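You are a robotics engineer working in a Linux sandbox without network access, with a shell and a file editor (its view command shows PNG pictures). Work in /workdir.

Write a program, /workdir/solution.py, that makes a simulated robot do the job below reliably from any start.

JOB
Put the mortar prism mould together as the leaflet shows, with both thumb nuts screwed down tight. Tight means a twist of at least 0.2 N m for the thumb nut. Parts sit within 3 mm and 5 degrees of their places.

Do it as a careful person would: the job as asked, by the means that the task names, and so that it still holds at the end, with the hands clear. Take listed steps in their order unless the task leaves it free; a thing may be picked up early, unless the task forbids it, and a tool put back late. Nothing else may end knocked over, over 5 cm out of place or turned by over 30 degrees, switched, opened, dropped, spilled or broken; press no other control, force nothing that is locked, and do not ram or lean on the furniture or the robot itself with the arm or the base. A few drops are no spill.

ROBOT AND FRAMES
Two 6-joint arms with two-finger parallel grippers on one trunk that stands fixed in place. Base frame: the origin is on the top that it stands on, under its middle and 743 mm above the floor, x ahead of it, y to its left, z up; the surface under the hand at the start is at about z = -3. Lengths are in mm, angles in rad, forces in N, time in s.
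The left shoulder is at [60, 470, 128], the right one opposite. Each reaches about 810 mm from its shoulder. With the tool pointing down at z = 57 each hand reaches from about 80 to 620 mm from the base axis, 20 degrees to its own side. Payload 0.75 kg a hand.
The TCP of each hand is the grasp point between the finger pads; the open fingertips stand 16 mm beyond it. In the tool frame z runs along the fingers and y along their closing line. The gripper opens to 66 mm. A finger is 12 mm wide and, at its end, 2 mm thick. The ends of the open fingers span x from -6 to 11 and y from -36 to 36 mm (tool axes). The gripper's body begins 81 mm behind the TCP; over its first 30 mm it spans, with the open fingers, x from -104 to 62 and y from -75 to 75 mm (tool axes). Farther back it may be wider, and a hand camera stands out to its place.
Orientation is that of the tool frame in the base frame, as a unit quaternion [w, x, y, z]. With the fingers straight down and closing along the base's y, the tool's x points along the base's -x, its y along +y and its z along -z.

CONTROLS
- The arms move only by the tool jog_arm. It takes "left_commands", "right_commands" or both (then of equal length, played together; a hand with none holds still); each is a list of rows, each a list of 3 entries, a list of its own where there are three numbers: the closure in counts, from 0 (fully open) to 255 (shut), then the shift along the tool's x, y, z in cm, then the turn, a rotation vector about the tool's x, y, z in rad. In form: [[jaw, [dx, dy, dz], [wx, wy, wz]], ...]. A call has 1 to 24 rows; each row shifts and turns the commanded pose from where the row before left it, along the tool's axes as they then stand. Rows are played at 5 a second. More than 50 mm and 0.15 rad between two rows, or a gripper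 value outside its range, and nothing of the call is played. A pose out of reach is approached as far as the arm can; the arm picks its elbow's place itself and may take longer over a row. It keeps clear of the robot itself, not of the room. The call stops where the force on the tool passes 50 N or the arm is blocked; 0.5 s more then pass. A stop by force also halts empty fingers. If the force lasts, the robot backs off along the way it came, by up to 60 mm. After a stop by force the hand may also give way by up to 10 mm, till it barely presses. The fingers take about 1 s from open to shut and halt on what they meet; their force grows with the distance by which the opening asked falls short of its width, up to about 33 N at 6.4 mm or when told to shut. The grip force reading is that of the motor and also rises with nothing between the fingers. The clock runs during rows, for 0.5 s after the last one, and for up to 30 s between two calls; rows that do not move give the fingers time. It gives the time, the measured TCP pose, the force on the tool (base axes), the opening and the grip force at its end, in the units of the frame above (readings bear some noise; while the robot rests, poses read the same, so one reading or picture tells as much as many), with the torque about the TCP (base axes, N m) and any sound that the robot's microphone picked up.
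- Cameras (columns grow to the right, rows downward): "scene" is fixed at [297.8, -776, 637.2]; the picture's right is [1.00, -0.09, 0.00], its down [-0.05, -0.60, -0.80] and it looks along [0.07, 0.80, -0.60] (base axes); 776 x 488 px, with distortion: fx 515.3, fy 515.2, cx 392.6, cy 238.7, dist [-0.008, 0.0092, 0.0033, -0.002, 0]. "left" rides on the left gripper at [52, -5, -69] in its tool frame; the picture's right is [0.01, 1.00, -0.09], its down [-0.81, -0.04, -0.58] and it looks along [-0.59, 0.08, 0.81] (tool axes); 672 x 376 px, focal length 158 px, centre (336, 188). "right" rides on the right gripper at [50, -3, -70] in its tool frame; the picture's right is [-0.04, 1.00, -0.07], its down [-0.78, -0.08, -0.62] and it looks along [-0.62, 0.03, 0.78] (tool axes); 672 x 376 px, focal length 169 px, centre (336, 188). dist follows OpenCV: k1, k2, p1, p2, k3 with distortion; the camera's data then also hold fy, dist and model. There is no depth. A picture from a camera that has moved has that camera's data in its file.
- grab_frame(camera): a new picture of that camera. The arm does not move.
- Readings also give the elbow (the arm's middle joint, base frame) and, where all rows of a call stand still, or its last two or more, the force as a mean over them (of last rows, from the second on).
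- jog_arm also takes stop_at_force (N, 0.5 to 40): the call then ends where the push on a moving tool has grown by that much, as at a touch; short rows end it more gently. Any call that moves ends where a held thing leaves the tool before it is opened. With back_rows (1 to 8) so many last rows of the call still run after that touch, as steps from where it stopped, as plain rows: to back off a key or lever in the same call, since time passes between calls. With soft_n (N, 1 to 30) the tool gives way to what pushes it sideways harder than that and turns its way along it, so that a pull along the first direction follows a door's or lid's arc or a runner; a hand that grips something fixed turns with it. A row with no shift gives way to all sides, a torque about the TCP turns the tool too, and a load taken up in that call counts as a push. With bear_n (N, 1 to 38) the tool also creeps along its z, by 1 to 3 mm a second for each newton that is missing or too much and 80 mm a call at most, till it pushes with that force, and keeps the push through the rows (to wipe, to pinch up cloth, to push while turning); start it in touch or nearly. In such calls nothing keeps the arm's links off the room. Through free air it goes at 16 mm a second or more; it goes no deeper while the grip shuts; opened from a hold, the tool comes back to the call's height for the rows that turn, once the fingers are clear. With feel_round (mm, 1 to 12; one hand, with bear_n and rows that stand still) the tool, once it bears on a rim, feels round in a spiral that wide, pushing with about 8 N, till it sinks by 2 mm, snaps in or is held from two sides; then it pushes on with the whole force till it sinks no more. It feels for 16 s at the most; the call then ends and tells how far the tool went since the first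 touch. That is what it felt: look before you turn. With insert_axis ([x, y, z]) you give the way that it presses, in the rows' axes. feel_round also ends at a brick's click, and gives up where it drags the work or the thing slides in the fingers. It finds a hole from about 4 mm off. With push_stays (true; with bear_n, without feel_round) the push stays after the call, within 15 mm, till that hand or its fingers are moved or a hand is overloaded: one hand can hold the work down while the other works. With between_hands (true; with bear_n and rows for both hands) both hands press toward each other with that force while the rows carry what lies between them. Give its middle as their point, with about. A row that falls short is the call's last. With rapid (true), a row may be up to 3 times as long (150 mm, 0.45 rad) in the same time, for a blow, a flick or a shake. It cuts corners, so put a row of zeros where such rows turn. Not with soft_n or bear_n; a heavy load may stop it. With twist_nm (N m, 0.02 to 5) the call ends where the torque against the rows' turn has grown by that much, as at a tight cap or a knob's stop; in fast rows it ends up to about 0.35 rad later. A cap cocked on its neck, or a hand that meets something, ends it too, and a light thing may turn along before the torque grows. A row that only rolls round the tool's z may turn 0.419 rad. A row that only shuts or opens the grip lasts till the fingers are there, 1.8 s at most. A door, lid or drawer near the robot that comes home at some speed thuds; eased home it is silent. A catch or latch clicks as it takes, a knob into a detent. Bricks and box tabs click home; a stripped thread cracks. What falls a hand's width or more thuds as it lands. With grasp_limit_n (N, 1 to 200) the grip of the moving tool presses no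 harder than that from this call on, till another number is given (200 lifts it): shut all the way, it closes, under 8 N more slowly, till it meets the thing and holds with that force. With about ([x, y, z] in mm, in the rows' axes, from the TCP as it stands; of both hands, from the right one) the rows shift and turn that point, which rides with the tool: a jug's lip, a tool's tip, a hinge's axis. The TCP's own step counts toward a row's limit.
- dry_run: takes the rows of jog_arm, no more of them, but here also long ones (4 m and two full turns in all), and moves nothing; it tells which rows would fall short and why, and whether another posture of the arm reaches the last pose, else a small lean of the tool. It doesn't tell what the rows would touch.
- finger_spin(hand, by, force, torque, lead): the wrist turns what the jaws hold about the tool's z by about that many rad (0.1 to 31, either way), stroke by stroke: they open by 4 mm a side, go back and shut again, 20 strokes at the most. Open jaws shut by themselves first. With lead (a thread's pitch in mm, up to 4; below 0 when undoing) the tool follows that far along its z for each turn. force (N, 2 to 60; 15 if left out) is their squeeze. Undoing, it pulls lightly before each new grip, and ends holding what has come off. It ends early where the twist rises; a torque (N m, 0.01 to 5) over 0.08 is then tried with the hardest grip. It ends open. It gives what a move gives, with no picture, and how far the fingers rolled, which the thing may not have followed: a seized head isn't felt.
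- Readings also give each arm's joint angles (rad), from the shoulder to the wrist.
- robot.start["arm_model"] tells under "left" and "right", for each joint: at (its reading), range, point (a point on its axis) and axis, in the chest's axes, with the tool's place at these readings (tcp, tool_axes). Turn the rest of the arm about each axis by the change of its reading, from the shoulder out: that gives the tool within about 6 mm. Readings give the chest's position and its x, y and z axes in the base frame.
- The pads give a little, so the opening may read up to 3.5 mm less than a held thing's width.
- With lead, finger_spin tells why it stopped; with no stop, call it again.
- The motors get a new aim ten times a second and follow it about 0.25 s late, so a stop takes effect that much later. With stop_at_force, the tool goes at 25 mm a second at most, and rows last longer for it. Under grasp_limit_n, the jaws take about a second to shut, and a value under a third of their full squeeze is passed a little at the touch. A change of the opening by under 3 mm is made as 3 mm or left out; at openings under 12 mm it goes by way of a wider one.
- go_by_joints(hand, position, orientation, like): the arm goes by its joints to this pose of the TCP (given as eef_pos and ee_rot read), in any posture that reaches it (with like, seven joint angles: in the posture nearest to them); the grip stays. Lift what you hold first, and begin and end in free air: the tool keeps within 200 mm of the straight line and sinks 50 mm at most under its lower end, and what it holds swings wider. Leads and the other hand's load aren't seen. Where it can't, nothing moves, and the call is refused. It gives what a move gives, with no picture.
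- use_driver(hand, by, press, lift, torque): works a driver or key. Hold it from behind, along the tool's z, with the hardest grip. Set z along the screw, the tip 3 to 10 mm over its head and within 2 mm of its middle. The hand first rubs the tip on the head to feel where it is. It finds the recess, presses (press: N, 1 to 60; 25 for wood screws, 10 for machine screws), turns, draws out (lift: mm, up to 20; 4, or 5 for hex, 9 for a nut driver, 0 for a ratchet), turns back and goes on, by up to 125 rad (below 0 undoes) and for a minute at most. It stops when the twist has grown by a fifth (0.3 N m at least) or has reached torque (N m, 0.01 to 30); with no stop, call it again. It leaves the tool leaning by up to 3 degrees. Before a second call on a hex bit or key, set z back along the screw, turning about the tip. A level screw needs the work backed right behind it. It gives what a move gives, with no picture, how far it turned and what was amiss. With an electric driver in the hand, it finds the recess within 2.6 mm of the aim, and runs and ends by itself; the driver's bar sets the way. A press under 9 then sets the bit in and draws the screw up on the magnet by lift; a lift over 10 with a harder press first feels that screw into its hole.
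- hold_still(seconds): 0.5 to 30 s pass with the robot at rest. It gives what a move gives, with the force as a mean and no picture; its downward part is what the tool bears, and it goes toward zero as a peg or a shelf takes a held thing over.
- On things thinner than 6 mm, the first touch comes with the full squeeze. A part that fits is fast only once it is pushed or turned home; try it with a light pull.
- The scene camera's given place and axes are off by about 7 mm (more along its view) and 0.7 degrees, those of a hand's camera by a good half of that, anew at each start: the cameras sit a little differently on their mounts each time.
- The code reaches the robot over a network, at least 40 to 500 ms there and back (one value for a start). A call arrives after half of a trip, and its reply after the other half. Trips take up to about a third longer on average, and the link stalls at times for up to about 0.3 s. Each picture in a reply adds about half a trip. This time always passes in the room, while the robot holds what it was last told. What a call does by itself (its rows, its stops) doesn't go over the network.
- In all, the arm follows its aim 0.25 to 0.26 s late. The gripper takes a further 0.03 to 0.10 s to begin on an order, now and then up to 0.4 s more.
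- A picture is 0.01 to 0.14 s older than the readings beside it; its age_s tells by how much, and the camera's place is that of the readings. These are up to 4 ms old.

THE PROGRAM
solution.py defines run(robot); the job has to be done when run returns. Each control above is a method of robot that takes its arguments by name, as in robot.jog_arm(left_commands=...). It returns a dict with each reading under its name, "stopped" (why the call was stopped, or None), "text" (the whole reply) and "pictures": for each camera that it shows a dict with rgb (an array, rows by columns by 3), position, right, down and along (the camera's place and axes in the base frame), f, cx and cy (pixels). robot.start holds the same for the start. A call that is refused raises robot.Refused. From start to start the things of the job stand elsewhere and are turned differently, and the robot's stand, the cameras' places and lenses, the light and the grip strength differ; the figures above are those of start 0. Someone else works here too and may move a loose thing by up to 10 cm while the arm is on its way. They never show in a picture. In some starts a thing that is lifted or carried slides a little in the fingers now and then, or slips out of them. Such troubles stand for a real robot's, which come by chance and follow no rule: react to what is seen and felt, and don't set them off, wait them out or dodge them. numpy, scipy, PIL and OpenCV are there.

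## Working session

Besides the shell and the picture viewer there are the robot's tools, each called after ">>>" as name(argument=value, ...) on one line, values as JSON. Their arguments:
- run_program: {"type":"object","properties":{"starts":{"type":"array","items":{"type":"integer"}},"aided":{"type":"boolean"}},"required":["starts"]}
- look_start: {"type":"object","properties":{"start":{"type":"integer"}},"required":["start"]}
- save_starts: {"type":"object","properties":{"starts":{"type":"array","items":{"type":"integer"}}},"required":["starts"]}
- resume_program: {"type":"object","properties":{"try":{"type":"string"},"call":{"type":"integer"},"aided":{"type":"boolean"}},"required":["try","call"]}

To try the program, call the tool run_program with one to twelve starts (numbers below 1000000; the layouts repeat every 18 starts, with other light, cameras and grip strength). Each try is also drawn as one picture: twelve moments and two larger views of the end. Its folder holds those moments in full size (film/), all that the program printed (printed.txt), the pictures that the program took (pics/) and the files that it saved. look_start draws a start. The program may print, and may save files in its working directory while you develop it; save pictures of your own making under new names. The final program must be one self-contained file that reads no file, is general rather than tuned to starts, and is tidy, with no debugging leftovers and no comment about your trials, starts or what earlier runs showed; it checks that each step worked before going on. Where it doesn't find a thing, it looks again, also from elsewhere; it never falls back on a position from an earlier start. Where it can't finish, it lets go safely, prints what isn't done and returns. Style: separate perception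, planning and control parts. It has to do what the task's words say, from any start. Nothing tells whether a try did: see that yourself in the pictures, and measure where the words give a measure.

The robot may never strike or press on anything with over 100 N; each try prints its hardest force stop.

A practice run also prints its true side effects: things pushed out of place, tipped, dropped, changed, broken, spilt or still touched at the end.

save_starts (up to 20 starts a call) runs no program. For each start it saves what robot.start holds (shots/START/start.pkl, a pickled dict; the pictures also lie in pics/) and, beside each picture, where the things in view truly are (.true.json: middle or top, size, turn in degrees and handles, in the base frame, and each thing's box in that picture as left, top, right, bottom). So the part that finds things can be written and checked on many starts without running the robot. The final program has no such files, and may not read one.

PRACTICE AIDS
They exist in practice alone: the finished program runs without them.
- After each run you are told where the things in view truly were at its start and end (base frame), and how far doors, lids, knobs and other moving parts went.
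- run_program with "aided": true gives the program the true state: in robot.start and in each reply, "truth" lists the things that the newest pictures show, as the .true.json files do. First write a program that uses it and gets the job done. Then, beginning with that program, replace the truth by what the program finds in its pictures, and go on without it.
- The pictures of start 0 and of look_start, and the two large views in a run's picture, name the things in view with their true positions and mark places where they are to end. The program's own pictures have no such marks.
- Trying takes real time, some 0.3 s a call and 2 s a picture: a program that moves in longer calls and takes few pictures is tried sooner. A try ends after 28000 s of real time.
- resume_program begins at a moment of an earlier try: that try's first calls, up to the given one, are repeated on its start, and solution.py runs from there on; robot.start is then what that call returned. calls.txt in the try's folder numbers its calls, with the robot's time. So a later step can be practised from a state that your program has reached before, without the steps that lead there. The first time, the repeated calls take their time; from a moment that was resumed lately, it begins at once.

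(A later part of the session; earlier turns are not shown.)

```bash
cd /workdir/dev; cat src/40_scene.py; cat devhooks.py devrun.py build.sh
```

```text
FLAT = pose_spread(4, 0.1, 0.05 * DEG, 3 * DEG)        # how well a part on a flat top is known
LOOSE = pose_spread(4, 3, 6 * DEG, 6 * DEG)            # a part that may lean on something
PROPPED = pose_spread(4, 1, 1.5 * DEG, 3 * DEG)        # ... once it has been seen from several sides
UPRIGHT = pose_spread(4, 0.5, 0.2 * DEG, 3 * DEG)
PLAY = {PLATE: pose_spread(0.3, 0.1, 0.1 * DEG, 0.5 * DEG), NUT: pose_spread(0.3, 3, 1 * DEG, 1 * DEG),
        DIVIDER: np.array([1.5, 0.4, 0.1, 1 * DEG, 0.05 * DEG, 0.3 * DEG]), BASE: FLAT * (0.4, 0.4, 1, 1, 1, 0.3)}
IN_HAND = np.array([3, 0.4, 3, 1 * DEG, 5 * DEG, 1 * DEG])
SIDEWAYS = IN_HAND * (0.003, 1, 0.003, 0.2, 0.002, 1)  # all that the long edges of a held divider tell
SEEN = 0.45                                            # the agreement at which a part counts as seen
SURE = 0.55                                            # ... and as found


def on_bench(points):
    return (60 < points[..., 0]) & (points[..., 0] < 700) & (np.abs(points[..., 1]) < 640)


def near_on_bench(about, radius, points):
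    return on_bench(points) & (np.linalg.norm(points[..., :2] - about[:2], axis=-1) < radius)


def mid_bench(points):
    return on_bench(points) & (np.abs(points[..., 1]) < 360)


class Scene:
    """What is known of the bench and the things on it."""

    def __init__(self):
        self.bench, self.scale = Bench(), Unknown(0.06, 1.0)
        self.base, self.parts, self.grey = None, [], {}
        self.fixtures = [Part("robot", Unknown(1, 1), self.bench, local, FLAT, shape) for local, shape in ROBOT_BODIES]

    @property
    def size(self):
        return self.scale.value[0]

    def obstacles(self):
        return [part for part in self.parts if not part.held] + self.fixtures

    def named(self, name):
        return [part for part in self.parts if part.name == name]

    def loose(self, name):
        return [part for part in self.named(name) if not part.fitted]

    def missing(self):
        return [name for name, count in KIT.items() for _ in range(count - len(self.named(name)))]

    def forget(self):
        self.parts = [part for part in self.parts if part.held]

    def lying(self, name):
        """A part on its side over the origin, with its top toward x."""
        height, slope, spin = LYING[name]
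        return shift(z=height * self.size) @ turn(y=slope * DEG) @ turn(z=spin * DEG) @ shift(*-self.size * SHAPES[name].middle)

    def ground(self, part):
        """What is under a part's middle: the base or the bench."""
        under = np.r_[part.middle()[:2], self.base.middle()[2] - 5]
        return self.base if self.base.distance(under[None])[0] < 0 else self.bench

    def laid_flat(self, part):
        """The pose on its ground in which a part would lie if nothing propped it up."""
        back = inverse(self.ground(part).pose())
        return shift(*carry(back, part.middle())[:2]) @ turn(z=heading((back @ part.pose())[:, 2])) @ self.lying(part.name)

    def new_part(self, name, where, spread, scale=None):
        return Part(name, scale or self.scale, self.bench, inverse(self.bench.pose()) @ where, spread)

    def hand(self, tool, opening):
        """A hand as a thing to keep clear of."""
        return Part("hand", Unknown(1, 1), self.bench, inverse(self.bench.pose()) @ tool, FLAT, hand_shape(opening))

    def free_seats(self, name):
        taken = [part.seat for part in self.named(name)]
        return [seat for index, seat in enumerate(seats(self.base, name)) if index not in taken]

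    def register(self, part):
        """Note a part's seat if it has one, and what that or the top under it says about its pose."""
        where, middle, places = part.pose(), shift(*part.size * part.shape.middle), seats(self.base, part.name)
        if part.name == DIVIDER and where[2, 2] < 0:
            where = where @ middle @ turn(x=math.pi) @ inverse(middle)
        part.seat = next((index for index, seat in enumerate(places) if is_in(part, seat)), None)
        parent = self.ground(part)
        local, spread = inverse(parent.pose()) @ where, UPRIGHT
        x, y, z = (local @ middle)[:3, 3]
        if part.fitted:
            local, spread = local if part.name == NUT else places[part.seat].local, PLAY[part.name]
        elif lean(local) < 9 * DEG:
            height = z - middle[2, 3]
            local = shift(x, y, z - height * (height < 4)) @ turn(z=heading(local[:, 0])) @ inverse(middle)
        elif part.name == NUT and abs(local[2, 2]) < 0.5 and self.stands_alone(part, parent):
            local = self.laid_flat(part)
        else:
            spread = PROPPED
        part.place(parent, local, spread)

    def stands_alone(self, part, parent):
        """Whether a part has nothing to lean on. The rack, whose extent isn't known well, lies round its dividers."""
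        return all(thing.distance(part.outline()).min() > (25 if thing.name == RACK else 6)
                   for thing in self.obstacles() if thing not in (part, parent))

    def is_plausible(self, views, shape, poses):
        """For many poses at once, whether the shape has room there, rests on something and has the right colour."""
        inner, outer = (self.size * (shape.skin[:, :3] - depth * shape.skin[:, 3:]) @ poses[:, :3, :3].transpose(0, 2, 1)
                        + poses[:, None, :3, 3] for depth in (3.0, 0.0))
        height = inner[..., 2].min(1) - self.bench.height.value[0]
        plausible = height > (-9 if shape.brass else -2)
        if not shape.brass:
            upward = poses[:, 2, :3] @ shape.skin[:, 3:].T > 0.65
            plausible &= sum((view.lookup(view.steel, view.pixels(outer)) * upward).sum(1) for view in views) > 0
        points = inner[plausible].reshape(-1, 3)
        gaps = ([part.distance(points) for part in self.parts if not part.held]
                + [fixture.distance(points).clip(0) for fixture in self.fixtures if fixture.name == RACK])
        gap = np.min(gaps, 0).reshape(-1, len(shape.skin)).min(1)
        plausible[plausible] = (gap > -1) & (np.minimum(height[plausible], gap - 12 * (not shape.brass)) < 16)
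        return plausible

    def spot_base(self, view):
        """The base as one picture shows it, before the arm's errors are known; or None."""
        shape, top = SHAPES[BASE], self.bench.height.value[0] + BASE_THICKNESS
        lines = [line for z in (-20, 0, 20) for line in straight_lines([view], [(top + z, top + z)], (90, 330), mid_bench)]
        poses = poses_on_lines(shape, self.size, lines, [0])
        face = np.array(list(itertools.product(range(-120, 121, 30), range(-75, 76, 30), [0], [1])))
        pixels = view.pixels((face @ poses.transpose(0, 2, 1))[..., :3])
        grey = view.warmth < np.percentile(view.warmth[view.clear], (5, 70)).mean()
        plain = view.lookup(view.clear & grey & (np.linalg.norm(view.edge_field, axis=2) < 0.2), pixels).mean(1)
        found = []
        for index in np.argsort(-plain * rough_marks([view], shape, self.size, poses))[:6]:
            base = self.new_part(BASE, poses[index], pose_spread(20, 20, 4 * DEG, 5 * DEG))
            fit([(view, base)], [base.error], (), (12, 9, 6, 4, 3, 2))
            if plain[index] > 0.5 and in_sight(view, base) > 130 and agreement([view], base) > 0.65:
                found.append(base)
        return max(found, key=lambda base: agreement([view], base) * in_sight(view, base), default=None)

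    def find_base(self, views):
        """Place the base and bring the views that show it well into line with it; gives each hand's nearest."""
        spotted = {view: base for view in views if (base := self.spot_base(view))}
        if len(spotted) < 2:
            raise Trouble("the base isn't to be seen")
        middle = np.median([base.middle() for base in spotted.values()], 0)
        yaw = heading(min(spotted.values(), key=lambda base: norm(base.middle() - middle)).pose()[:, 0])
        local = shift(*middle[:2], BASE_THICKNESS * self.size) @ turn(z=yaw)
        self.base = Part(BASE, self.scale, self.bench, local, FLAT * (10, 10, 1, 1, 1, 3))
        self.parts, aligned = [self.base] + [part for part in self.parts if part.held], []
        for (view, base), half in itertools.product(spotted.items(), (0, math.pi)):
            miss = self.base.pose() @ turn(z=half) @ inverse(base.pose())
            if norm(base.middle() - self.base.middle()) < 70 and norm(rotation_vector(miss)) < 14 * DEG:
                drift = twist(view.drift.value) @ inverse(view.tool()) @ miss @ view.tool()
                view.drift.value = np.r_[drift[:3, 3], rotation_vector(drift)]
                aligned.append(view)
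        aligned.sort(key=lambda view: norm(view.tool()[:3, 3] - middle))
        return [view for model in {view.model for view in aligned} for view in [v for v in aligned if v.model is model][:4]]

    def calibrate(self, views, finger_sightings, reaches=(3, 4, 3, 2, 2, 1.5)):
        """Fit the arms' errors, the kit's scale and all parts to the views together."""
        models = dict.fromkeys(view.model for view in views)
        parts = [part for part in self.parts if not part.held]
        unknowns = ([self.scale, self.bench.height] + [part.error for part in parts] + [view.drift for view in views]
                    + [unknown for model in models for unknown in model.unknowns()])
        sightings = [(view, part) for part in parts for view in near(views, part, 20)]
        fit(finger_sightings + sightings, unknowns, self.parts, reaches)

    def recalibrate(self, views, finger_sightings):
        """Calibrate with each view back where its arm's errors put it, in case it has held on to wrong edges."""
        for view in views:
            view.drift.value[:] = 0
        self.calibrate(views, finger_sightings, (8, 6, 4, 3, 2, 1.5))

    def find_leaflet(self, views):
        """The leaflet stands in the hands' way."""
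        level, found = self.bench.height.value[0] + 7, []
        lines = straight_lines(views, [(level, level)], (100, 520), lambda points: on_bench(points) & (points[..., 0] > 380))
        for size in (0.92, 1.0, 1.08):
            poses = poses_on_lines(SHAPES[LEAFLET], size, lines[:40], [LEAFLET_SLOPE])
            for index in np.argsort(-rough_marks(views, SHAPES[LEAFLET], size, poses))[:3]:
                leaflet = self.new_part(LEAFLET, poses[index], pose_spread(20, 1, 0.05 * DEG, 3 * DEG), Unknown(0.06, size))
                fit([(view, leaflet) for view in views], [leaflet.error, leaflet.scale], (), (10, 7, 4, 3))
                found.append((agreement(views, leaflet, within=2.0), leaflet))
        mark, leaflet = max(found, key=lambda entry: entry[0], default=(0, None))
        say('   leaflet', np.array([m for m, _ in found]).round(2).tolist())  # DEV
        self.fixtures += [leaflet] * int(mark > SEEN)

    def add_rack(self):
        """The dividers stand on a low board that reaches out ahead of them."""
        dividers = [part for part in self.loose(DIVIDER) if part.parent is self.bench and part.local()[2, 3] > 4]
        if len(dividers) > 2 and all(fixture.name != RACK for fixture in self.fixtures):
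            x, y, _ = np.median([part.middle() for part in dividers], 0)
            yaw = np.median([math.atan(math.tan(heading(part.pose()[:, 0]))) for part in dividers])
            self.fixtures.append(Part(RACK, self.scale, self.bench, shift(x, y) @ turn(z=yaw), FLAT))

    def learn_colours(self, views):
        """Each camera has its own cast: find the warmth that parts steel from the bench, and how yellow that is."""
        grid = np.insert(np.mgrid[80:600:12.0, -500:500:12.0].reshape(2, -1).T, 2, self.base.middle()[2] - 3, 1)
        on_base = self.base.distance(grid) < 0
        for model in {view.model for view in views}:
            warmth, yellowness = np.stack([[view.lookup(np.where(view.clear, colour, np.nan), view.pixels(grid))
                                            for colour in (view.warmth, view.yellowness)] for view in views if view.model is model], 1)
            model.bench_yellowness = np.nanmedian(yellowness[:, ~on_base])
            self.grey[model] = 0.3 * np.nanmedian(warmth[:, on_base]) + 0.7 * np.nanmedian(warmth[:, ~on_base])

    def sort_pixels(self, view):
        """Mark a view's pixels as steel (1) or not (-1) where they show the bench, and where an edge would be new."""
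        height, width = view.clear.shape
        points = view.at_height(np.mgrid[2:width:4, 2:height:4].T, self.bench.height.value[0])
        free = on_bench(points) & view.shows(points, [fixture for fixture in self.fixtures if fixture.name != RACK])
        free = cv2.resize(free.astype(np.int8), (width, height), interpolation=cv2.INTER_NEAREST)
        view.steel = np.where(view.warmth < self.grey[view.model], free, -free)
        view.strange = (free > 0) & ~view.explained(self.parts)

    def guesses(self, name, views, region, tumbled):
        """Poses in which the pictures may show a part, best first."""
        level, shape = self.bench.height.value[0], (FALLEN_SHAPES if tumbled else SHAPES)[name]
        if name == NUT:
            spots = [spot for z in (14, 26, 44, 58) for spot in brass_spots(views, level + z, region, 5)]
            poses = np.reshape([nuts_about(views, self.size, spot) for spot in spots], (-1, 4, 4))
            return ranked(poses[self.is_plausible(views, shape, poses)], partial(nut_marks, views, self.size), shape.middle)
        if tumbled:
            heights = list(itertools.product(level + np.arange(0, 101, 4), repeat=2))
            lines = straight_lines(views, heights, (55, 230), region)
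            poses = poses_on_lines(shape, self.size, lines[:40], np.arange(0, 360, 15) * DEG)
        else:
            heights = [(level + (WALL_HEIGHT + z) * self.size,) * 2 for z in (0, RACK_TOP, BASE_THICKNESS)]
            poses = poses_on_lines(shape, self.size, straight_lines(views, heights, (55, 200), region)[:250], [0])
            poses = poses[poses[:, 2, 3] < level + 20]
        marks_of = partial(rough_marks, views, shape, self.size)
        poses = ranked(poses[self.is_plausible(views, shape, poses)], marks_of, shape.middle)[:200]
        return ranked(best_variants(poses, lengthwise(shape, 2), marks_of), marks_of, shape.middle)

    def fitted_to(self, views, part):
        fit([(view, part) for view in near(views, part)], [part.error], self.parts, (6, 4, 3, 2, 1.5))
        return part

    def candidates(self, name, views, region, tumbled):
        """Parts fitted to the pictures from the free seats and the best guesses that differ, a few at each place."""
        tried = []
        for seat in self.free_seats(name):
            yield self.fitted_to(views, Part(name, self.scale, seat.parent, seat.local, PLAY[name]))
        for where in self.guesses(name, views, region, tumbled):
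            part = self.new_part(name, where, LOOSE if tumbled else UPRIGHT)
            gaps = [other.distance(carry(part.matrix(), part.shape.skin[:, :3])) for other in tried]
            if sum(gap.min() < 8 for gap in gaps) < 4 + 6 * tumbled and all(gap.max() > 3 for gap in gaps):
                tried.append(self.new_part(name, where, LOOSE))
                yield self.fitted_to(views, part)
                if name != NUT and abs(part.pose()[2, 2]) < 0.5:
                    yield self.fitted_to(views, self.new_part(name, self.ground(part).pose() @ self.laid_flat(part), UPRIGHT))
            if len(tried) > (50 if name == NUT else 24) + 3 * len(self.missing()):
                return

    def evidence(self, views, part):
        """How much the pictures speak for a new part; it is there if that is above zero."""
        close = near(views, part)
        if not self.is_plausible(close, part.shape, part.pose()[None])[0]:
            return 0.0
        propped = part.name != NUT and part.error.spread[3] > 2 * DEG
        return (agreement(close, part, self.parts, 1.1, 25) - SURE - 0.07 * propped) * part.shape.samples[:, 6].sum()

    def search(self, views, names, tumbled, region=on_bench):
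        """Look for missing parts of these names: standing upright, or however they may lie."""
        names = [name for name in names if name in self.missing()]
        for view in views * bool(names):
            self.sort_pixels(view)
        found = [part for name in names for part in self.candidates(name, views, region, tumbled)]
        say('   search', tumbled, names, len(found), [(p.name[0], round(float(self.evidence(views, p) / p.shape.samples[:, 6].sum() + SURE), 2), p.middle().round().tolist()) for p in sorted(found, key=lambda p: -(self.evidence(views, p) or -999))[:3]]) if found else 0  # DEV
        for part in sorted(found, key=lambda part: (part.parent is self.bench, -self.evidence(views, part))):
            if part.name in self.missing() and self.evidence(views, part) > 0 and novelty(near(views, part), part, self.parts) > 0.55:
                say('     new', part.name, part.middle(), 'lean %.0f' % (lean(part.pose()) / DEG), 'novelty %.2f' % novelty(near(views, part), part, self.parts), '%.2f' % agreement(near(views, part), part, self.parts))  # DEV
                self.parts.append(part)
                self.register(part)

    def review(self, views):
        """Fit the parts in sight to these views, and forget those that aren't there."""
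        shown = [part for part in self.parts if not part.held
                 and sum(in_sight(view, part, self.parts) for view in near(views, part)) > (70 if part.name == NUT else 130)]
        if self.base in shown:
            self.base.place(self.bench, self.base.local(), FLAT)
            self.refit(near(views, self.base)[::-1], self.base)
        for part in shown:
            part.place(part.parent, part.local(), part.error.spread)
        fit([(view, part) for part in shown for view in near(views, part)],
            [view.drift for view in views] + [part.error for part in shown], self.parts, (5, 4, 3, 2, 2, 1.5))
        for part in shown:
            mark = agreement(near(views, part), part, self.parts, 1.1)
            say('     review', part.name, part.seat, part.middle(), '%.2f' % mark, fmt(part.error.value))  # DEV
            twice = sum(norm(other.middle() - part.middle()) < 6 for other in self.named(part.name)) > 1
            if twice or mark < (SEEN if part.fitted or part is self.base else SURE):
                self.parts.remove(part)
            elif part is not self.base:
                self.register(part)

    def establish(self, views, finger_sightings):
        """Find the arms' errors and all things anew, from views of the whole bench.

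        The parts tell more of the errors than the base alone does, so they are looked for afresh as those get known.
        """
        self.calibrate(self.find_base(views), finger_sightings)
        self.recalibrate(views, finger_sightings)
        self.learn_colours(views)
        self.find_leaflet(views)
        known = len(self.parts)
        for _ in range(3):
            del self.parts[known:]
            self.search(views, (PLATE, DIVIDER), False)
            self.recalibrate(views, finger_sightings)
        self.search(views, (PLATE, DIVIDER), False)
        self.add_rack()
        self.search(views, (NUT,), True)
        self.review(views)

    def least_seen(self, views, about, tried):
        """The untried place that most needs a look: one that these views show badly, not far from a point."""
        grid = np.insert(np.mgrid[110:600:15.0, -540:541:15.0].reshape(2, -1).T, 2, self.bench.height.value[0] + 26, 1)
        things = self.obstacles()
        grid = grid[np.min([thing.distance(grid) for thing in things], 0) > 10.5]
        seen = sum(view.shows(grid, things) * (260 / (np.linalg.norm(grid - view.tool()[:3, 3], axis=1) + 90)) ** 3 for view in views)
        seen += sum(9 * (np.linalg.norm(grid - place, axis=1) < 70) for place in tried)
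        return grid[np.argmin(seen + (np.linalg.norm(grid - about, axis=1) / 260) ** 2)]

    @staticmethod
    def follow_end(view, part, pushed):
        """A held divider shows only one end. That sinks as the divider slides, or tips where it has been pushed.

        Gives how far the end has sunk.
        """
        drops, pads = np.arange(26, -16, -0.25), shift(*PAD_MIDDLE)
        poses = np.array([pads @ turn(y=drop / (0.9 * DIVIDER_X * part.size)) @ inverse(pads) @ part.pose() if pushed
                          else part.pose() @ shift(z=-drop) for drop in drops])
        likely = 0.4 * (np.abs(drops) < 1.3) + 0.05 * drops.clip(None, 0) - 9 * (drops > 18)
        drop = drops[np.argmax(end_marks(view, part.size, poses) + likely)]
        drop *= abs(drop) > 1.3
        part.place(part.parent, poses[drops == drop][0], SIDEWAYS)
        note('end', view, namedtuple('S', 'parts')([part]), drop) if pushed or drop else 0  # DEV
        return drop

    def follow_slide(self, view, part):
        """Fit a held part anew. If it doesn't show well where it was, it may have slid down in the fingers."""
        held, outcomes = part.pose(), []
        for slide in (0, 7, 14, 21):
            if not outcomes or outcomes[0][0] < 0.62:
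                part.place(part.parent, shift(*-slide * view.tool()[2, :3]) @ held, IN_HAND)
                outcomes.append((self.refit([view], part) - 0.08 * bool(slide), part.pose()))
        part.place(part.parent, max(outcomes, key=lambda outcome: outcome[0])[1], IN_HAND)
        say('     slide', [round(o[0], 2) for o in outcomes], fmt(difference(part.pose(), held))) if len(outcomes) > 1 else 0  # DEV

    def refit_lengthwise(self, views, part):
        """Long edges match anywhere along their line: move a part along itself if its ends show better there."""
        found, spread, outcomes = part.local(), part.error.spread, []
        for step in lengthwise(part.shape, 6):
            trial = Part(part.name, self.scale, part.parent, found @ step, spread, part.shape)
            fit([(view, trial) for view in views], [trial.error], (), (4, 3, 2, 1.5))
            outcomes.append((agreement(views, trial), trial.local()))
        mark, local = max(outcomes, key=lambda outcome: outcome[0])
        if mark > agreement(views, part) + 0.08:
            say('     LENGTHWISE %.2f -> %.2f' % (agreement(views, part), mark), fmt(difference(local, found)))  # DEV
            part.place(part.parent, local, spread)

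    def refit(self, views, part):
        """Fit a part anew, which may lie some way off in the last view; the base with all that is fitted on it.

        Gives the agreement.
        """
        view, group = views[-1], [part] + [other for other in self.parts if other.fitted and other.parent is part]
        unknowns = [member.error for member in group] + ([] if part.held else [view.drift] + [v.wobble for v in views])
        frame = view.frames()[int(part.held)]
        to_parent = inverse(frame if part.held else frame @ part.parent.pose())[:3, :3]
        depth = carry(frame, part.middle() if part.held else np.r_[view.tool()[:2, 3], part.middle()[2]])[2]
        step = to_parent @ np.r_[best_shift(view, group, self.parts, 16), 0] * depth / view.focal
        guesses = [part.error.value.copy(), part.error.value + np.r_[step * (part.error.spread[:3] > 1), 0, 0, 0]]

        def judge():
            weights = np.array([in_sight(view, member, self.parts) for member in group]) + 1e-9
            return np.average([agreement([view], member, self.parts) for member in group], weights=weights)

        return best_of(unknowns, guesses, partial(fit, list(itertools.product(views, group)), unknowns, self.parts,
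                                                  (7, 5, 4, 3, 2, 1.5)), judge)


# ---- development only ----
import pickle, time, builtins
np.set_printoptions(suppress=True, linewidth=200, precision=2)
_out = open('out.txt', 'w')
def say(*a):
    builtins.print(*a, file=_out, flush=True)
def fmt(six):
    return '[' + ' '.join('%.1f' % v for v in six[:3]) + ' | ' + ' '.join('%.2f' % (v / DEG) for v in six[3:]) + ']'
def six(T): return np.r_[T[:3, 3], rotation_vector(T)]
def draw(view, parts, name=None, z=2):
    im = cv2.resize(np.ascontiguousarray(view.rgb[:, :, ::-1]).astype(np.uint8), None, fx=z, fy=z, interpolation=cv2.INTER_CUBIC)
    for part in parts:
        if part.held and part.parent is not view.model: continue
        _, px, n, tr = view.visible_edges(part, parts)
        if not len(px): continue
        o, c = view.find_edges(px, n, 2.5, part.shape.brass)
        for u, ok in zip(px, (abs(o) < .8) & (c > .3)):
            cv2.circle(im, tuple((((u + .5) * z - .5) * 16).round().astype(int)), 12, (0, 255, 0) if ok else (0, 0, 255), -1, cv2.LINE_AA, 4)
    if name: cv2.imwrite(name + '.jpg', im, [cv2.IMWRITE_JPEG_QUALITY, 90])
    return im
class Spy:
    def __init__(s, robot): s._r = robot; s.start = robot.start; s.Refused = robot.Refused; s.n = 0; s.log = []; s.t = 0; s.last = robot.start
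    def __getattr__(s, name):
        def call(**k):
            r = getattr(s._r, name)(**k); s.n += 1; s.last = r; s.t = r.get('t', s.t); s.log.append((name, k, r))
            extra = [l for l in r['text'].split('\n') if not l.startswith(('left_', 'right_', 'chest', 't:', 'taken', 'right joints', 'left joints', 'truth'))]
            if r['stopped'] or extra: say('   #%d' % s.n, name, r['stopped'], extra)
            return r
        return call
    def dump(s): pickle.dump((s.start, s.log), open('log.pkl', 'wb'))
_count = itertools.count()
def note(tag, view, scene, *a):
    n = next(_count); say('  [%03d]' % n, tag, *a); draw(view, scene.parts, 'v%03d_%s' % (n, tag))
def _truth(job):
    if 'truth' not in job.robot.start: return []
    return job.robot.grab_frame(camera='scene').get('truth', [])
def truth_of(job, part):
    T = [t for t in job.robot.last.get('truth', []) if t['name'].endswith(part.name)]
    if not T: return ''
    t = min(T, key=lambda t: norm(part.middle() - t['centre'])); return (t['centre'], t['yaw'], t['tilt'])
def report(job):
    for t in _truth(job):
        ps = [p for p in job.scene.parts if t['name'].endswith(p.name) and not p.held]
        d = min([norm(carry(p.matrix(), {BASE: (0, 0, 2), PLATE: (-8.6, 0, 20)}.get(p.name, p.shape.middle)) - t['centre']) for p in ps] + [999])
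        if d > 11 and t['name'] != 'leaflet': say('   truth differs %.0f' % d, t['name'], t['centre'], t['yaw'], t['tilt'])
class _P(pickle.Pickler):
    def persistent_id(s, o):
        if isinstance(o, type) and globals().get(o.__name__) is o and o.__module__ == Job.__module__: return o.__name__
        if isinstance(o, Spy): return 'robot'
        if isinstance(o, Shape):
            if o is FALLEN_SHAPES[DIVIDER]: return 'fallen'
            for k, v in SHAPES.items():
                if v is o: return 'shape:' + k
def save(job, tag):
    fs = job.finger_sightings; job.finger_sightings = []
    with open('job_%04d.pkl' % job.robot.n, 'wb') as f: _P(f).dump(job)
    job.finger_sightings = fs; say('SAVED', job.robot.n, 't=%.0f' % job.robot.t, 'real %.0f' % (time.time() - _t0))
def restore(path, robot):
    class U(pickle.Unpickler):
        def persistent_load(s, k): return robot if k == 'robot' else FALLEN_SHAPES[DIVIDER] if k == 'fallen' else SHAPES[k[6:]] if k.startswith('shape:') else globals()[k]
    return U(open(path, 'rb')).load()
_t0 = time.time(); RESUME = '/workdir/runs/027_start33/job_0090.pkl'; MOST_TROUBLES = 12
def run(robot):
    robot = Spy(robot); resume = robot.start['t'] > 1
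    try:
        job = restore(RESUME, robot) if resume else Job(robot)
        if resume:
            robot.n = int(RESUME[-8:-4])
            for a in job.arms.values(): a.model.__dict__.setdefault('strength', 11.3); a.model.__dict__.setdefault('half_view', 1.15)
            for p in job.scene.parts: p.__dict__.setdefault('tries', 0)
        done = job.work(); job.stand_back()
        say('END', done, job.undone(), robot.n, robot.t, 'real %.0f' % (time.time() - _t0)); print('END', done, job.undone())
    except Exception:
        import traceback; say(traceback.format_exc()); raise
    finally: robot.dump()
#!/bin/bash
# usage: build.sh [extra files...]
cd /workdir/dev; cat src/*.py "$@" > ../solution.py; python3 -m py_compile ../solution.py
```

```bash
cd /workdir/dev; cat src/50_plan.py
```

```text
# ======================================================================================
# Planning
# ======================================================================================

# One hand takes a part by a grasp (the tool's pose in the part's frame) of some kind, and sets it on a place.
Move = namedtuple("Move", "side kind part grasp place")

EDGEWISE = "edgewise"                    # the kind of grasp for a part that has fallen over
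FULL_OPENING = 66.0
HOVER, LOW_HOVER = 75.0, 45.0
MOVE_COST = 4.0
# Where the left hand looks at first (the right one likewise): x, y, the camera's height and its yaw.
SURVEY = ((250, 440, 290, 1.4), (430, 400, 290, 0.0), (420, 200, 290, -0.9), (230, 350, 270, -0.7), (250, 240, 280, 0.6),
          (300, 130, 240, 2.3), (360, 0, 290, 1.2), (300, -20, 330, 0.0), (240, -40, 250, -0.9), (290, 40, 260, -2.2))


def grip_width(part, kind=None):
    return (EDGE_WIDTH if kind == EDGEWISE else GRIP_WIDTH)[part.name] * part.size


def approach_opening(part, kind=None):
    return grip_width(part, kind) + (16 if part.name == NUT else 20)


def nut_grasp(size, yaw, tilt):
    """Taken from its side, the head lies near the fingertips, so that they keep off the bench."""
    head = shift(z=size * (NUT_TOP + HEAD_BOTTOM) / 2)
    return head @ down(yaw) @ turn(y=tilt) @ (shift(z=-4) if abs(tilt) < 30 * DEG else shift(-2, 0, -8))


def grasps(part, where):
    """The ways to hold a part that rests in this pose: (kind, grasp, dislike).

    Grasps of one kind hold the part alike, since they differ only by its symmetry.
    """
    if part.name == NUT:
        yaws = [(yaw * DEG, 0.0) for yaw in range(0, 360, 30)]
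        if abs(where[2, 2]) < 0.8:
            yaws = [(heading(where[2]) + (half + roll) * DEG, (roll / 10) ** 2) for half in (0, 180) for roll in range(-18, 19, 9)]
        for tilt in (0, 10, -10, 20, -20, 45, -45, 52, -52, 60, -60, 75, -75, 90, -90, 110, -110, 135, -135):
            yield from ((tilt, nut_grasp(part.size, yaw, tilt * DEG), dislike + 2 * (abs(tilt) > 90)) for yaw, dislike in yaws)
        return
    wall = shift(z=(WALL_HEIGHT - 9) * part.size)
    if part.name == PLATE:
        wall = wall @ shift((WALL_INNER + WALL_OUTER) / 2 * part.size) @ turn(z=math.pi / 2)
    asides = (0, -16, 16, -26, 26) if lean(where) > 20 * DEG else (0,)
    for flip, tilt, aside in itertools.product((0, 1), range(-40, 41, 10), asides):
        grasp = wall @ shift(aside) @ down(flip * math.pi) @ turn(y=tilt * DEG) @ shift(-3)
        yield (flip * (part.name == PLATE), tilt), grasp, ((tilt - 15) / 35) ** 2 + (aside / 20) ** 2


def edge_grasps(part):
    """A fallen end plate is taken by its foot, and a divider by its long edges, leaving room for the other hand."""
    if part.name == PLATE:
        spots = [shift((FOOT_END - 18) * part.size, 0, FOOT_TOP / 2 * part.size) @ turn(z=math.pi / 2)]
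    else:
        spots = [shift(z=WALL_HEIGHT / 2 * part.size) @ turn(z=yaw) for yaw in (0, math.pi)]
    liked = 30 * (part.name == DIVIDER)
    for spot, yaw, tilt in itertools.product(spots, (0, math.pi), range(-40, 41, 10)):
        grasp = spot @ turn(x=math.pi / 2) @ down(yaw) @ shift(-tilt * liked / 130) @ turn(y=tilt * DEG) @ shift(-5, 0, -12)
        yield EDGEWISE, grasp, ((abs(tilt) - liked) / 15) ** 2


def before(tool, distance):
    """The pose from which a tool comes to this one: from above, or along its pads if they lean much."""
    roll = tool[2, 1] * is_rolled(tool)
    return shift(*distance * unit(UP - roll * tool[:3, 1])) @ tool


def is_rolled(tool):
    return abs(tool[2, 1]) > 0.35


class Planner:
    """Chooses hands, grasps, stops on the way and paths that keep clear of everything."""

    def __init__(self, scene, models):
        self.scene, self.models = scene, models
        self.variation = 0                   # another number gives other places to set things down

    def room(self, model, postures, balls, ignored=None, others=()):
        """For each posture, the gap between the arm with these balls on its tool and the nearest thing."""
        points = []
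        for joints in postures:
            elbow, wrist = model.chain(joints)[2][[2, 4]]
            points.append(np.vstack([carry(model.tool(joints), balls[:, :3]), np.linspace(wrist, elbow, 7)]))
        points = np.vstack(points)
        gaps = [thing.distance(points) for thing in (*self.scene.obstacles(), *others) if thing is not ignored]
        gaps = np.min(gaps + [points[:, 2] - self.scene.bench.height.value], 0)
        return (gaps.reshape(len(postures), -1) - np.r_[balls[:, 3], [45] * 7]).min(1)

    @staticmethod
    def headroom(model, tool):
        """How far the tool can go up."""
        for height in np.arange(HOVER, 0, -10):
            if model.leeway(model.joints_for(before(tool, height))) > 0:
                return height
        return 0.0

    def outlook(self, model, tool, part):
        """This pose of a tool, drawn back till its camera sees both ends of a part."""
        back = shift(*8 * unit(tool[:3, 0] * (1, 1, 0)))
        for _ in range(10):
            seen, joints = carry(inverse(tool @ model.mount()), part.outline()), model.joints_for(back @ tool)
            if ((-seen[:, 1] / seen[:, 2]).max() < 0.75 * model.half_view or model.leeway(joints) < 0
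                    or self.room(model, [joints], hand_balls(approach_opening(part)))[0] < 15):
                break
            tool = back @ tool
        return tool

    def drawn_in(self, model, tool, load):
        """This pose of a tool, drawn toward the shoulder till that can lift the load, as far as the way is free."""
        inward = shift(*10 * unit((model.shoulder - tool[:3, 3]) * (1, 1, 0)))
        points = carry(tool, load.outline()) + 3 * UP
        while model.burden(model.joints_for(tool), load.weight) > 0.2:
            points = carry(inward, points)
            if min(thing.distance(points).min() for thing in self.scene.obstacles()) < 2:
                break
            tool = inward @ tool
        return tool

    def holds(self, part, place, manner=None, others=()):
        """The best hold of each hand and kind on a part at this place: {(side, kind): (cost, grasp)}."""
        where, balls, best = place_pose(place), hand_balls(approach_opening(part, manner)), {}
        choices = edge_grasps(part) if manner == EDGEWISE else grasps(part, where)
        choices = [(kind, grasp, dislike) for kind, grasp, dislike in choices if (where @ grasp)[2, 2] < -0.4]
        if part.name == NUT and place.entry:
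            choices = [(tilt, grasp, 1.5 * math.sqrt(abs(tilt))) for tilt, grasp, _ in choices if abs(tilt) < 30]
        for side, model in self.models.items():
            found, postures = [], []
            for kind, grasp, dislike in choices:
                if norm(carry(where @ grasp, (0, 0, -model.lengths[2])) - model.shoulder) > sum(model.lengths[:2]) + 20:
                    continue
                path = [model.joints_for(before(where @ grasp, z)) for z in (0, max(LOW_HOVER, place.entry + 20))]
                leeway = min(model.leeway(joints) for joints in path)
                if leeway > 0.02:
                    strain = 3 * math.exp(model.burden(path[0], part.weight) / 0.7)
                    found.append((kind, grasp, dislike + strain + 7 * math.exp(-leeway / 0.15)))
                    postures += path
            gaps = self.room(model, postures, balls, part, others).reshape(-1, 2).min(1) if found else []
            for (kind, grasp, cost), gap in zip(found, gaps):
                cost += 2 * math.exp(-gap / 3)
                if gap > -7 and cost < best.get((side, kind), (math.inf,))[0]:
                    best[side, kind] = cost, grasp
        return best

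    def easiest(self, part, place, manner=None):
        """The best hold on a part at this place, as a route of one move."""
        routes = [(cost, [Move(*key, part, grasp, place)]) for key, (cost, grasp) in self.holds(part, place, manner).items()]
        return min(routes, key=lambda route: route[0], default=(math.inf, []))

    def is_free(self, part, place):
        """Whether a part has room at a place."""
        points = carry(place_pose(place), part.size * part.shape.samples[::3, :3])
        return all(thing.distance(points).min() > (3 if place.entry else 38 if thing.name == RACK else 22)
                   for thing in self.scene.obstacles() if thing not in (part, place.parent) and not (place.entry and (thing.fitted or thing.name not in KIT)))

    def rests(self, part, count):
        """Free places to set a part down, so as to take it anew or with the other hand."""
        scene, random = self.scene, np.random.default_rng(self.variation)
        attitudes = [np.eye(4)] + [scene.lying(NUT)] * (part.name == NUT)
        places = [Place(scene.base, shift(x, y), 0) for x in (-25, 25) for y in (-55, 0, 55) if part.name == NUT]
        for _ in range(60 * count):
            x, y, yaw = random.uniform(110, 480), random.normal(0, 150), random.uniform(0, 2 * math.pi)
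            places.append(Place(scene.bench, shift(x, y) @ turn(z=yaw) @ attitudes[len(places) % len(attitudes)], 0))
        return list(itertools.islice(filter(partial(self.is_free, part), places), count))

    def route(self, part, first_holds, goals, direct=True):
        """The cheapest way from one of the first holds to one of the goals: its cost and its moves."""
        places = [None] + [goal for goal in goals if self.is_free(part, goal)]
        holds, count = [first_holds] + [self.holds(part, place) for place in places[1:]], len(places) - 1
        cost, moves = self.cheapest(part, places, holds, count, direct)
        if cost > 2 * MOVE_COST + 2 and holds[0] and any(holds[1:]):
            rests = self.rests(part, 40)
            cost, moves = self.cheapest(part, places + rests, holds + [self.holds(part, r) for r in rests], count, direct)
        return cost, moves

    def way_out(self, part):
        """How to draw a part into the open: a hand, its pose with shut fingertips on the part, and the shift."""
        things = [thing for thing in self.scene.obstacles() if thing not in (part, part.parent)]
        tips, found = part.middle() + UP * (14 + 50 - part.distance([part.middle() + 50 * UP])[0]), []

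        def gaps(way):
            """The room round the shifted part's outline and round its middle."""
            return np.min([[thing.distance(carry(way, points)).min() for points in (part.outline(), [part.middle()])]
                           for thing in things], 0)

        for yaw in heading(part.pose()[:, 2]) + np.arange(16) * math.pi / 8:
            for length in range(30, 271, 30):
                way = turn(z=yaw) @ shift(length) @ turn(z=-yaw)
                if (gaps(way) < gaps(np.eye(4)).clip(None, (4, 22)) - 6).any() or not on_bench(carry(way, part.outline())).all():
                    break
                gain = min(gaps(way)[1], 55) - length / 20
                for (side, model), half, tilt in itertools.product(self.models.items(), (0, math.pi), (0, 0.5)):
                    tool = shift(*tips) @ down(yaw + half) @ shift(z=14) @ turn(y=tilt) @ shift(z=-14)
                    postures = [model.joints_for(where) for where in (before(tool, LOW_HOVER), tool, way @ tool)]
                    leeway = min(map(model.leeway, postures))
                    if leeway > 0.05 and self.room(model, postures, hand_balls(0), part).min() > -3:
                        found.append((gain + 5 * min(leeway, 0.6) - tilt, side, tool, way))
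        if not found:
            raise Trouble(f"no hand can get at the {part.name}")
        return max(found, key=lambda entry: entry[0])[1:]

    def meeting(self, model, part):
        """A posture in which an arm holds out its load so that the other can take it by its wall, and that one's move."""
        scene, random, found = self.scene, np.random.default_rng(self.variation), []
        opening = grip_width(part, EDGEWISE) + 8
        for x, y, z, yaw, roll, tilt in random.uniform((220, -70, 110, 0, 0.7, -0.7), (440, 70, 240, 6.3, 0.9, 0.7), (1500, 6)):
            tool = shift(x, y, z) @ down(yaw) @ turn(x=roll * np.sign(part.pose()[1, 2])).T @ turn(y=tilt)
            joints, where = model.joints_for(tool), tool @ part.pose()
            leeway = min(model.leeway(joints), model.leeway(model.joints_for(tool @ shift(z=-LOW_HOVER))))
            if where[1, 2] * np.sign(model.shoulder[1]) > -0.5 or leeway < 0.1 or len(found) > 150:
                continue
            if self.room(model, [joints], np.vstack([hand_balls(opening), (0, 0, 0, 90)]))[0] > 10:
                place = Place(scene.bench, inverse(scene.bench.pose()) @ where, 0)
                found += [(cost + 7 * math.exp(-leeway / 0.15) + z / 100, joints, Move(side, kind, part, grasp, None))
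                          for (side, kind), (cost, grasp) in self.holds(part, place, None, [scene.hand(tool, opening)]).items()
                          if side != model.side]
        if not found:
            raise Trouble("the hands can't meet")
        return min(found, key=lambda entry: entry[0])[1:]

    def stroke(self, model, nut):
        """The tool's attitude at the start of a stroke that turns a nut, and the wrist's roll at its start and end.

        The tool leans no more than the arm's reach demands. Then its strokes are short, so that
        its pads stay nearly flat on the head.
        """
        top = carry(nut.matrix(), (0, 0, NUT_TOP))
        out = unit((top - model.shoulder) * (1, 1, 0))
        for tilt in np.arange(30) * DEG:
            joints = model.joints_for(shift(*top) @ turn(*tilt * np.cross(out, UP)) @ down(heading(out)))
            if joints[2] > 0.4:
                break
        rolls = np.linspace(model.limits[5, 0] + 0.2, model.limits[5, 1] - 0.2, 60)
        postures = [np.r_[joints[:5], roll] for roll in rolls]
        level = np.array([abs(model.tool(posture)[2, 1]) for posture in postures]) < math.sin(9 * DEG)
        gaps = self.room(model, postures, hand_balls(approach_opening(nut))[12:], nut)
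        runs = [list(run) for good, run in itertools.groupby(range(len(rolls)), lambda k: level[k] and gaps[k] > 0) if good]
        if not runs:
            raise Trouble("the hand has no room to turn the nut")
        run = max(runs, key=len)
        return pose(model.tool(postures[run[0]])[:3, :3]), rolls[run[0]], rolls[run[-1]]

    @staticmethod
    def cheapest(part, places, holds, goal_count, direct):
        """Dijkstra's search from the first place to one of the goals, which come next in the list."""
        frontier, closed = {0: (0.0, [])}, set()
        while frontier:
            here = min(frontier, key=lambda index: frontier[index][0])
            cost, moves = frontier.pop(here)
            if 0 < here <= goal_count:
                return cost, moves
            closed.add(here)
            for there in set(range(0 if here or direct else goal_count + 1, len(places))) - closed:
                for key in holds[here].keys() & holds[there].keys():
                    (taking, grasp), (setting, other) = holds[here][key], holds[there][key]
                    total = cost + MOVE_COST + taking + setting
                    if total < frontier.get(there, (math.inf,))[0]:
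                        place = places[there]._replace(local=places[there].local @ pose(other[:3, :3] @ grasp[:3, :3].T))
                        frontier[there] = total, moves + [Move(*key, part, grasp, place)]
        return math.inf, []

    def viewpoint(self, model, target, height, yaw, aside):
        """A posture whose camera looks at the target from that height, as steeply as the arm can; or None."""
        out = unit((target - model.shoulder) * (1, 1, 0))
        for back in range(0, 400, 15):
            tilt = np.cross(out, UP) * 0.7 * math.atan2(back, height)
            tool = (shift(*target + height * UP - back * out) @ turn(*tilt) @ down(heading(out) + yaw)
                    @ shift(aside) @ shift(*-model.given_mount[:3, 3]))
            joints = model.joints_for(tool)
            if model.leeway(joints) > 0.15 and self.room(model, [joints], hand_balls(FULL_OPENING))[0] > 30:
                return joints
        return None

    @staticmethod
    def gate(model, joints, height, radius):
        """The posture with the tool raised to a height and the wrist drawn in to a radius."""
        tool = model.reckoned(joints)
        out = (carry(tool, (0, 0, -model.lengths[2])) - model.shoulder) * (1, 1, 0)
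        step = UP * max(20, height - tool[2, 3]) - unit(out) * max(0, norm(out) - radius)
        return model.solve(shift(*step) @ tool).clip(model.limits[:, 0] + 0.1, model.limits[:, 1] - 0.1)

    def path(self, model, start, end, opening, load, others):
        """Postures that lead from start to end with room to spare."""
        balls = hand_balls(opening)
        if load:
            balls = np.vstack([balls, np.pad(load.outline(), ((0, 0), (0, 1)))])
        paths = [[end]]
        for height, radius in ((140, 540), (170, 470), (210, 380), (260, 480), (150, 300)):
            first, last = (self.gate(model, joints, height, radius) for joints in (start, end))
            paths += [[first, end], [last, end], [first, last, end]]
        at_ends, best = self.room(model, [start, end], balls, None, others), (-math.inf, None)
        for path in paths:
            postures = np.vstack([np.linspace(a, b, 3 + int(joint_distance(a, b) / 30)) for a, b in zip([start] + path, path)])
            if min(model.leeway(joints) for joints in path[:-1] or [end]) < min(0, model.leeway(end)):
                continue
            wanted = [min(25, at_ends[0] - 3 + 0.1 * joint_distance(start, joints),
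                          at_ends[1] - 3 + 0.1 * joint_distance(end, joints)) for joints in postures]
            spare = (self.room(model, postures, balls, None, others) - wanted).min()
            if spare >= 0:
                return path
            best = max(best, (spare, path), key=lambda outcome: outcome[0])
        if best[0] < -18:
            raise Trouble(f"the {model.side} arm has no free way")
        return best[1]
```

```bash
cd /workdir/runs/033_start132; grep -nE 'SAVED|TROUBLE|DELIVER|ROUTE|inserted| end ' out.txt | cut -c1-170 | sed -n 1,150p | awk 'NR>35' | head -90
```

```text
478:ROUTE thumb nut 426 [233.68  56.42  15.58] [('right', 20, array([492., -61.,  10.]))]
496:SAVED 446 t=819 real 1067
497:DELIVER thumb nut 446 [('right', 20, array([492., -61.,  10.]))]
553:   inserted 7.7
696:SAVED 638 t=1116 real 1416
697:ROUTE divider 638 [324.15 277.44  19.46] [('left', (0, 20), array([416.,  43.,   5.]))]
717:SAVED 659 t=1154 real 1444
718:DELIVER divider 659 [('left', (0, 20), array([416.,  43.,   5.]))]
744:  [064] end 0.0
745:  [065] end 0.0
764:   inserted -0.1
771:SAVED 695 t=1208 real 1503
772:ROUTE divider 695 [325.46 233.44  19.84] [('left', (0, 20), array([397.,  -2.,   5.]))]
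792:SAVED 716 t=1241 real 1527
793:DELIVER divider 716 [('left', (0, 20), array([397.,  -2.,   5.]))]
822:  [074] end 0.0
825:  [075] end 0.0
844:   inserted 0.1
851:SAVED 755 t=1299 real 1600
852:ROUTE divider 755 [326.78 189.69  19.78] [('left', (0, 30), array([381., -47.,   5.]))]
870:  [079] end 15.25
872:SAVED 775 t=1332 real 1625
873:DELIVER divider 775 [('left', (0, 30), array([381., -47.,   5.]))]
896:  [085] end 0.0
903:  [086] end 6.5
904:   not inserted 26.5
913:TROUBLE 805 the divider doesn't go into its place
922:     review end plate 0 [309.06   5.09  24.03] 0.89 [0.1 0.1 0.1 | 0.01 -0.14 0.02]
923:     review end plate 1 [472.66 -53.75  24.23] 0.78 [0.1 0.1 0.0 | 0.02 0.05 -0.01]
933:SAVED 818 t=1406 real 1706
934:DELIVER divider 818 [('left', (0, 30), array([123., -85.,  -9.])), ('right', (0, 10), array([367., -91.,   5.]))]
941:  [091] end 7.5
960:   inserted -7.4
965:SAVED 842 t=1441 real 1742
966:ROUTE divider 842 [121.39 -88.67  10.12] [('right', (0, 10), array([367., -91.,   5.]))]
986:SAVED 864 t=1480 real 1772
987:DELIVER divider 864 [('right', (0, 10), array([367., -91.,   5.]))]
1012:  [101] end 7.75
1013:   not inserted 29.3
1041:  [104] end 7.25
1042:   not inserted 30.0
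1083:  [107] end -6.75
1084:   not inserted 32.5
1092:TROUBLE 939 the divider doesn't go into its place
1102:     review end plate 0 [309.12   5.12  24.16] 0.88 [0.1 0.1 0.1 | -0.05 -0.14 0.03]
1103:     review end plate 1 [472.9  -53.76  24.27] 0.84 [0.1 -0.0 0.0 | -0.06 0.11 0.06]
1113:SAVED 954 t=1612 real 1918
1114:DELIVER divider 954 [('right', (0, 10), array([ 243., -209.,   -9.])), ('right', (0, 20), array([367., -92.,   5.]))]
1121:  [112] end 3.75
1138:   inserted 0.2
1143:SAVED 978 t=1649 real 1950
1144:ROUTE divider 978 [ 244.26 -207.33   10.12] [('right', (0, 20), array([367., -92.,   5.]))]
1163:SAVED 997 t=1674 real 1968
1164:DELIVER divider 997 [('right', (0, 20), array([367., -92.,   5.]))]
1194:  [122] end 9.25
1195:   not inserted 27.8
1226:  [125] end 9.25
1227:   not inserted 29.8
1251:  [128] end -5.5
1252:   not inserted 33.6
1259:TROUBLE 1065 the divider doesn't go into its place
1269:     review end plate 0 [309.11   4.99  24.17] 0.88 [0.1 0.1 0.1 | -0.03 -0.12 0.03]
1270:     review end plate 1 [472.96 -53.81  24.22] 0.84 [0.1 0.0 0.0 | -0.06 0.11 0.04]
1280:SAVED 1080 t=1798 real 2109
1281:DELIVER divider 1080 [('right', (0, 20), array([ 191., -250.,   -9.])), ('right', (0, 20), array([367., -92.,   5.]))]
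1304:   inserted 1.3
1309:SAVED 1104 t=1836 real 2143
1310:ROUTE divider 1104 [ 191.44 -249.28   10.12] [('right', (0, 20), array([367., -92.,   5.]))]
1329:SAVED 1123 t=1860 real 2161
1330:DELIVER divider 1123 [('right', (0, 20), array([367., -92.,   5.]))]
1359:  [142] end 2.25
1360:   not inserted 34.0
1392:  [145] end -10.25
1393:   not inserted 29.4
1429:  [148] end 8.0
1430:   not inserted 28.9
1438:TROUBLE 1197 the divider doesn't go into its place
1448:     review end plate 0 [309.33   4.91  24.26] 0.88 [0.1 0.0 0.1 | -0.02 -0.13 -0.01]
1449:     review end plate 1 [473.09 -53.87  24.18] 0.85 [0.1 -0.0 0.0 | -0.03 0.10 0.03]
1459:SAVED 1213 t=1993 real 2303
1460:DELIVER divider 1213 [('right', (0, 20), array([ 236., -256.,   -9.])), ('right', (0, 20), array([367., -92.,   5.]))]
1466:  [153] end 12.0
1486:   inserted -2.9
1491:SAVED 1237 t=2030 real 2334
1492:ROUTE divider 1237 [ 235.62 -255.91   10.12] [('right', (0, 20), array([367., -92.,   5.]))]
1512:SAVED 1257 t=2055 real 2353
1513:DELIVER divider 1257 [('right', (0, 20), array([367., -92.,   5.]))]
1540:  [163] end 6.75
1541:   not inserted 31.4
1568:  [166] end -8.25
```

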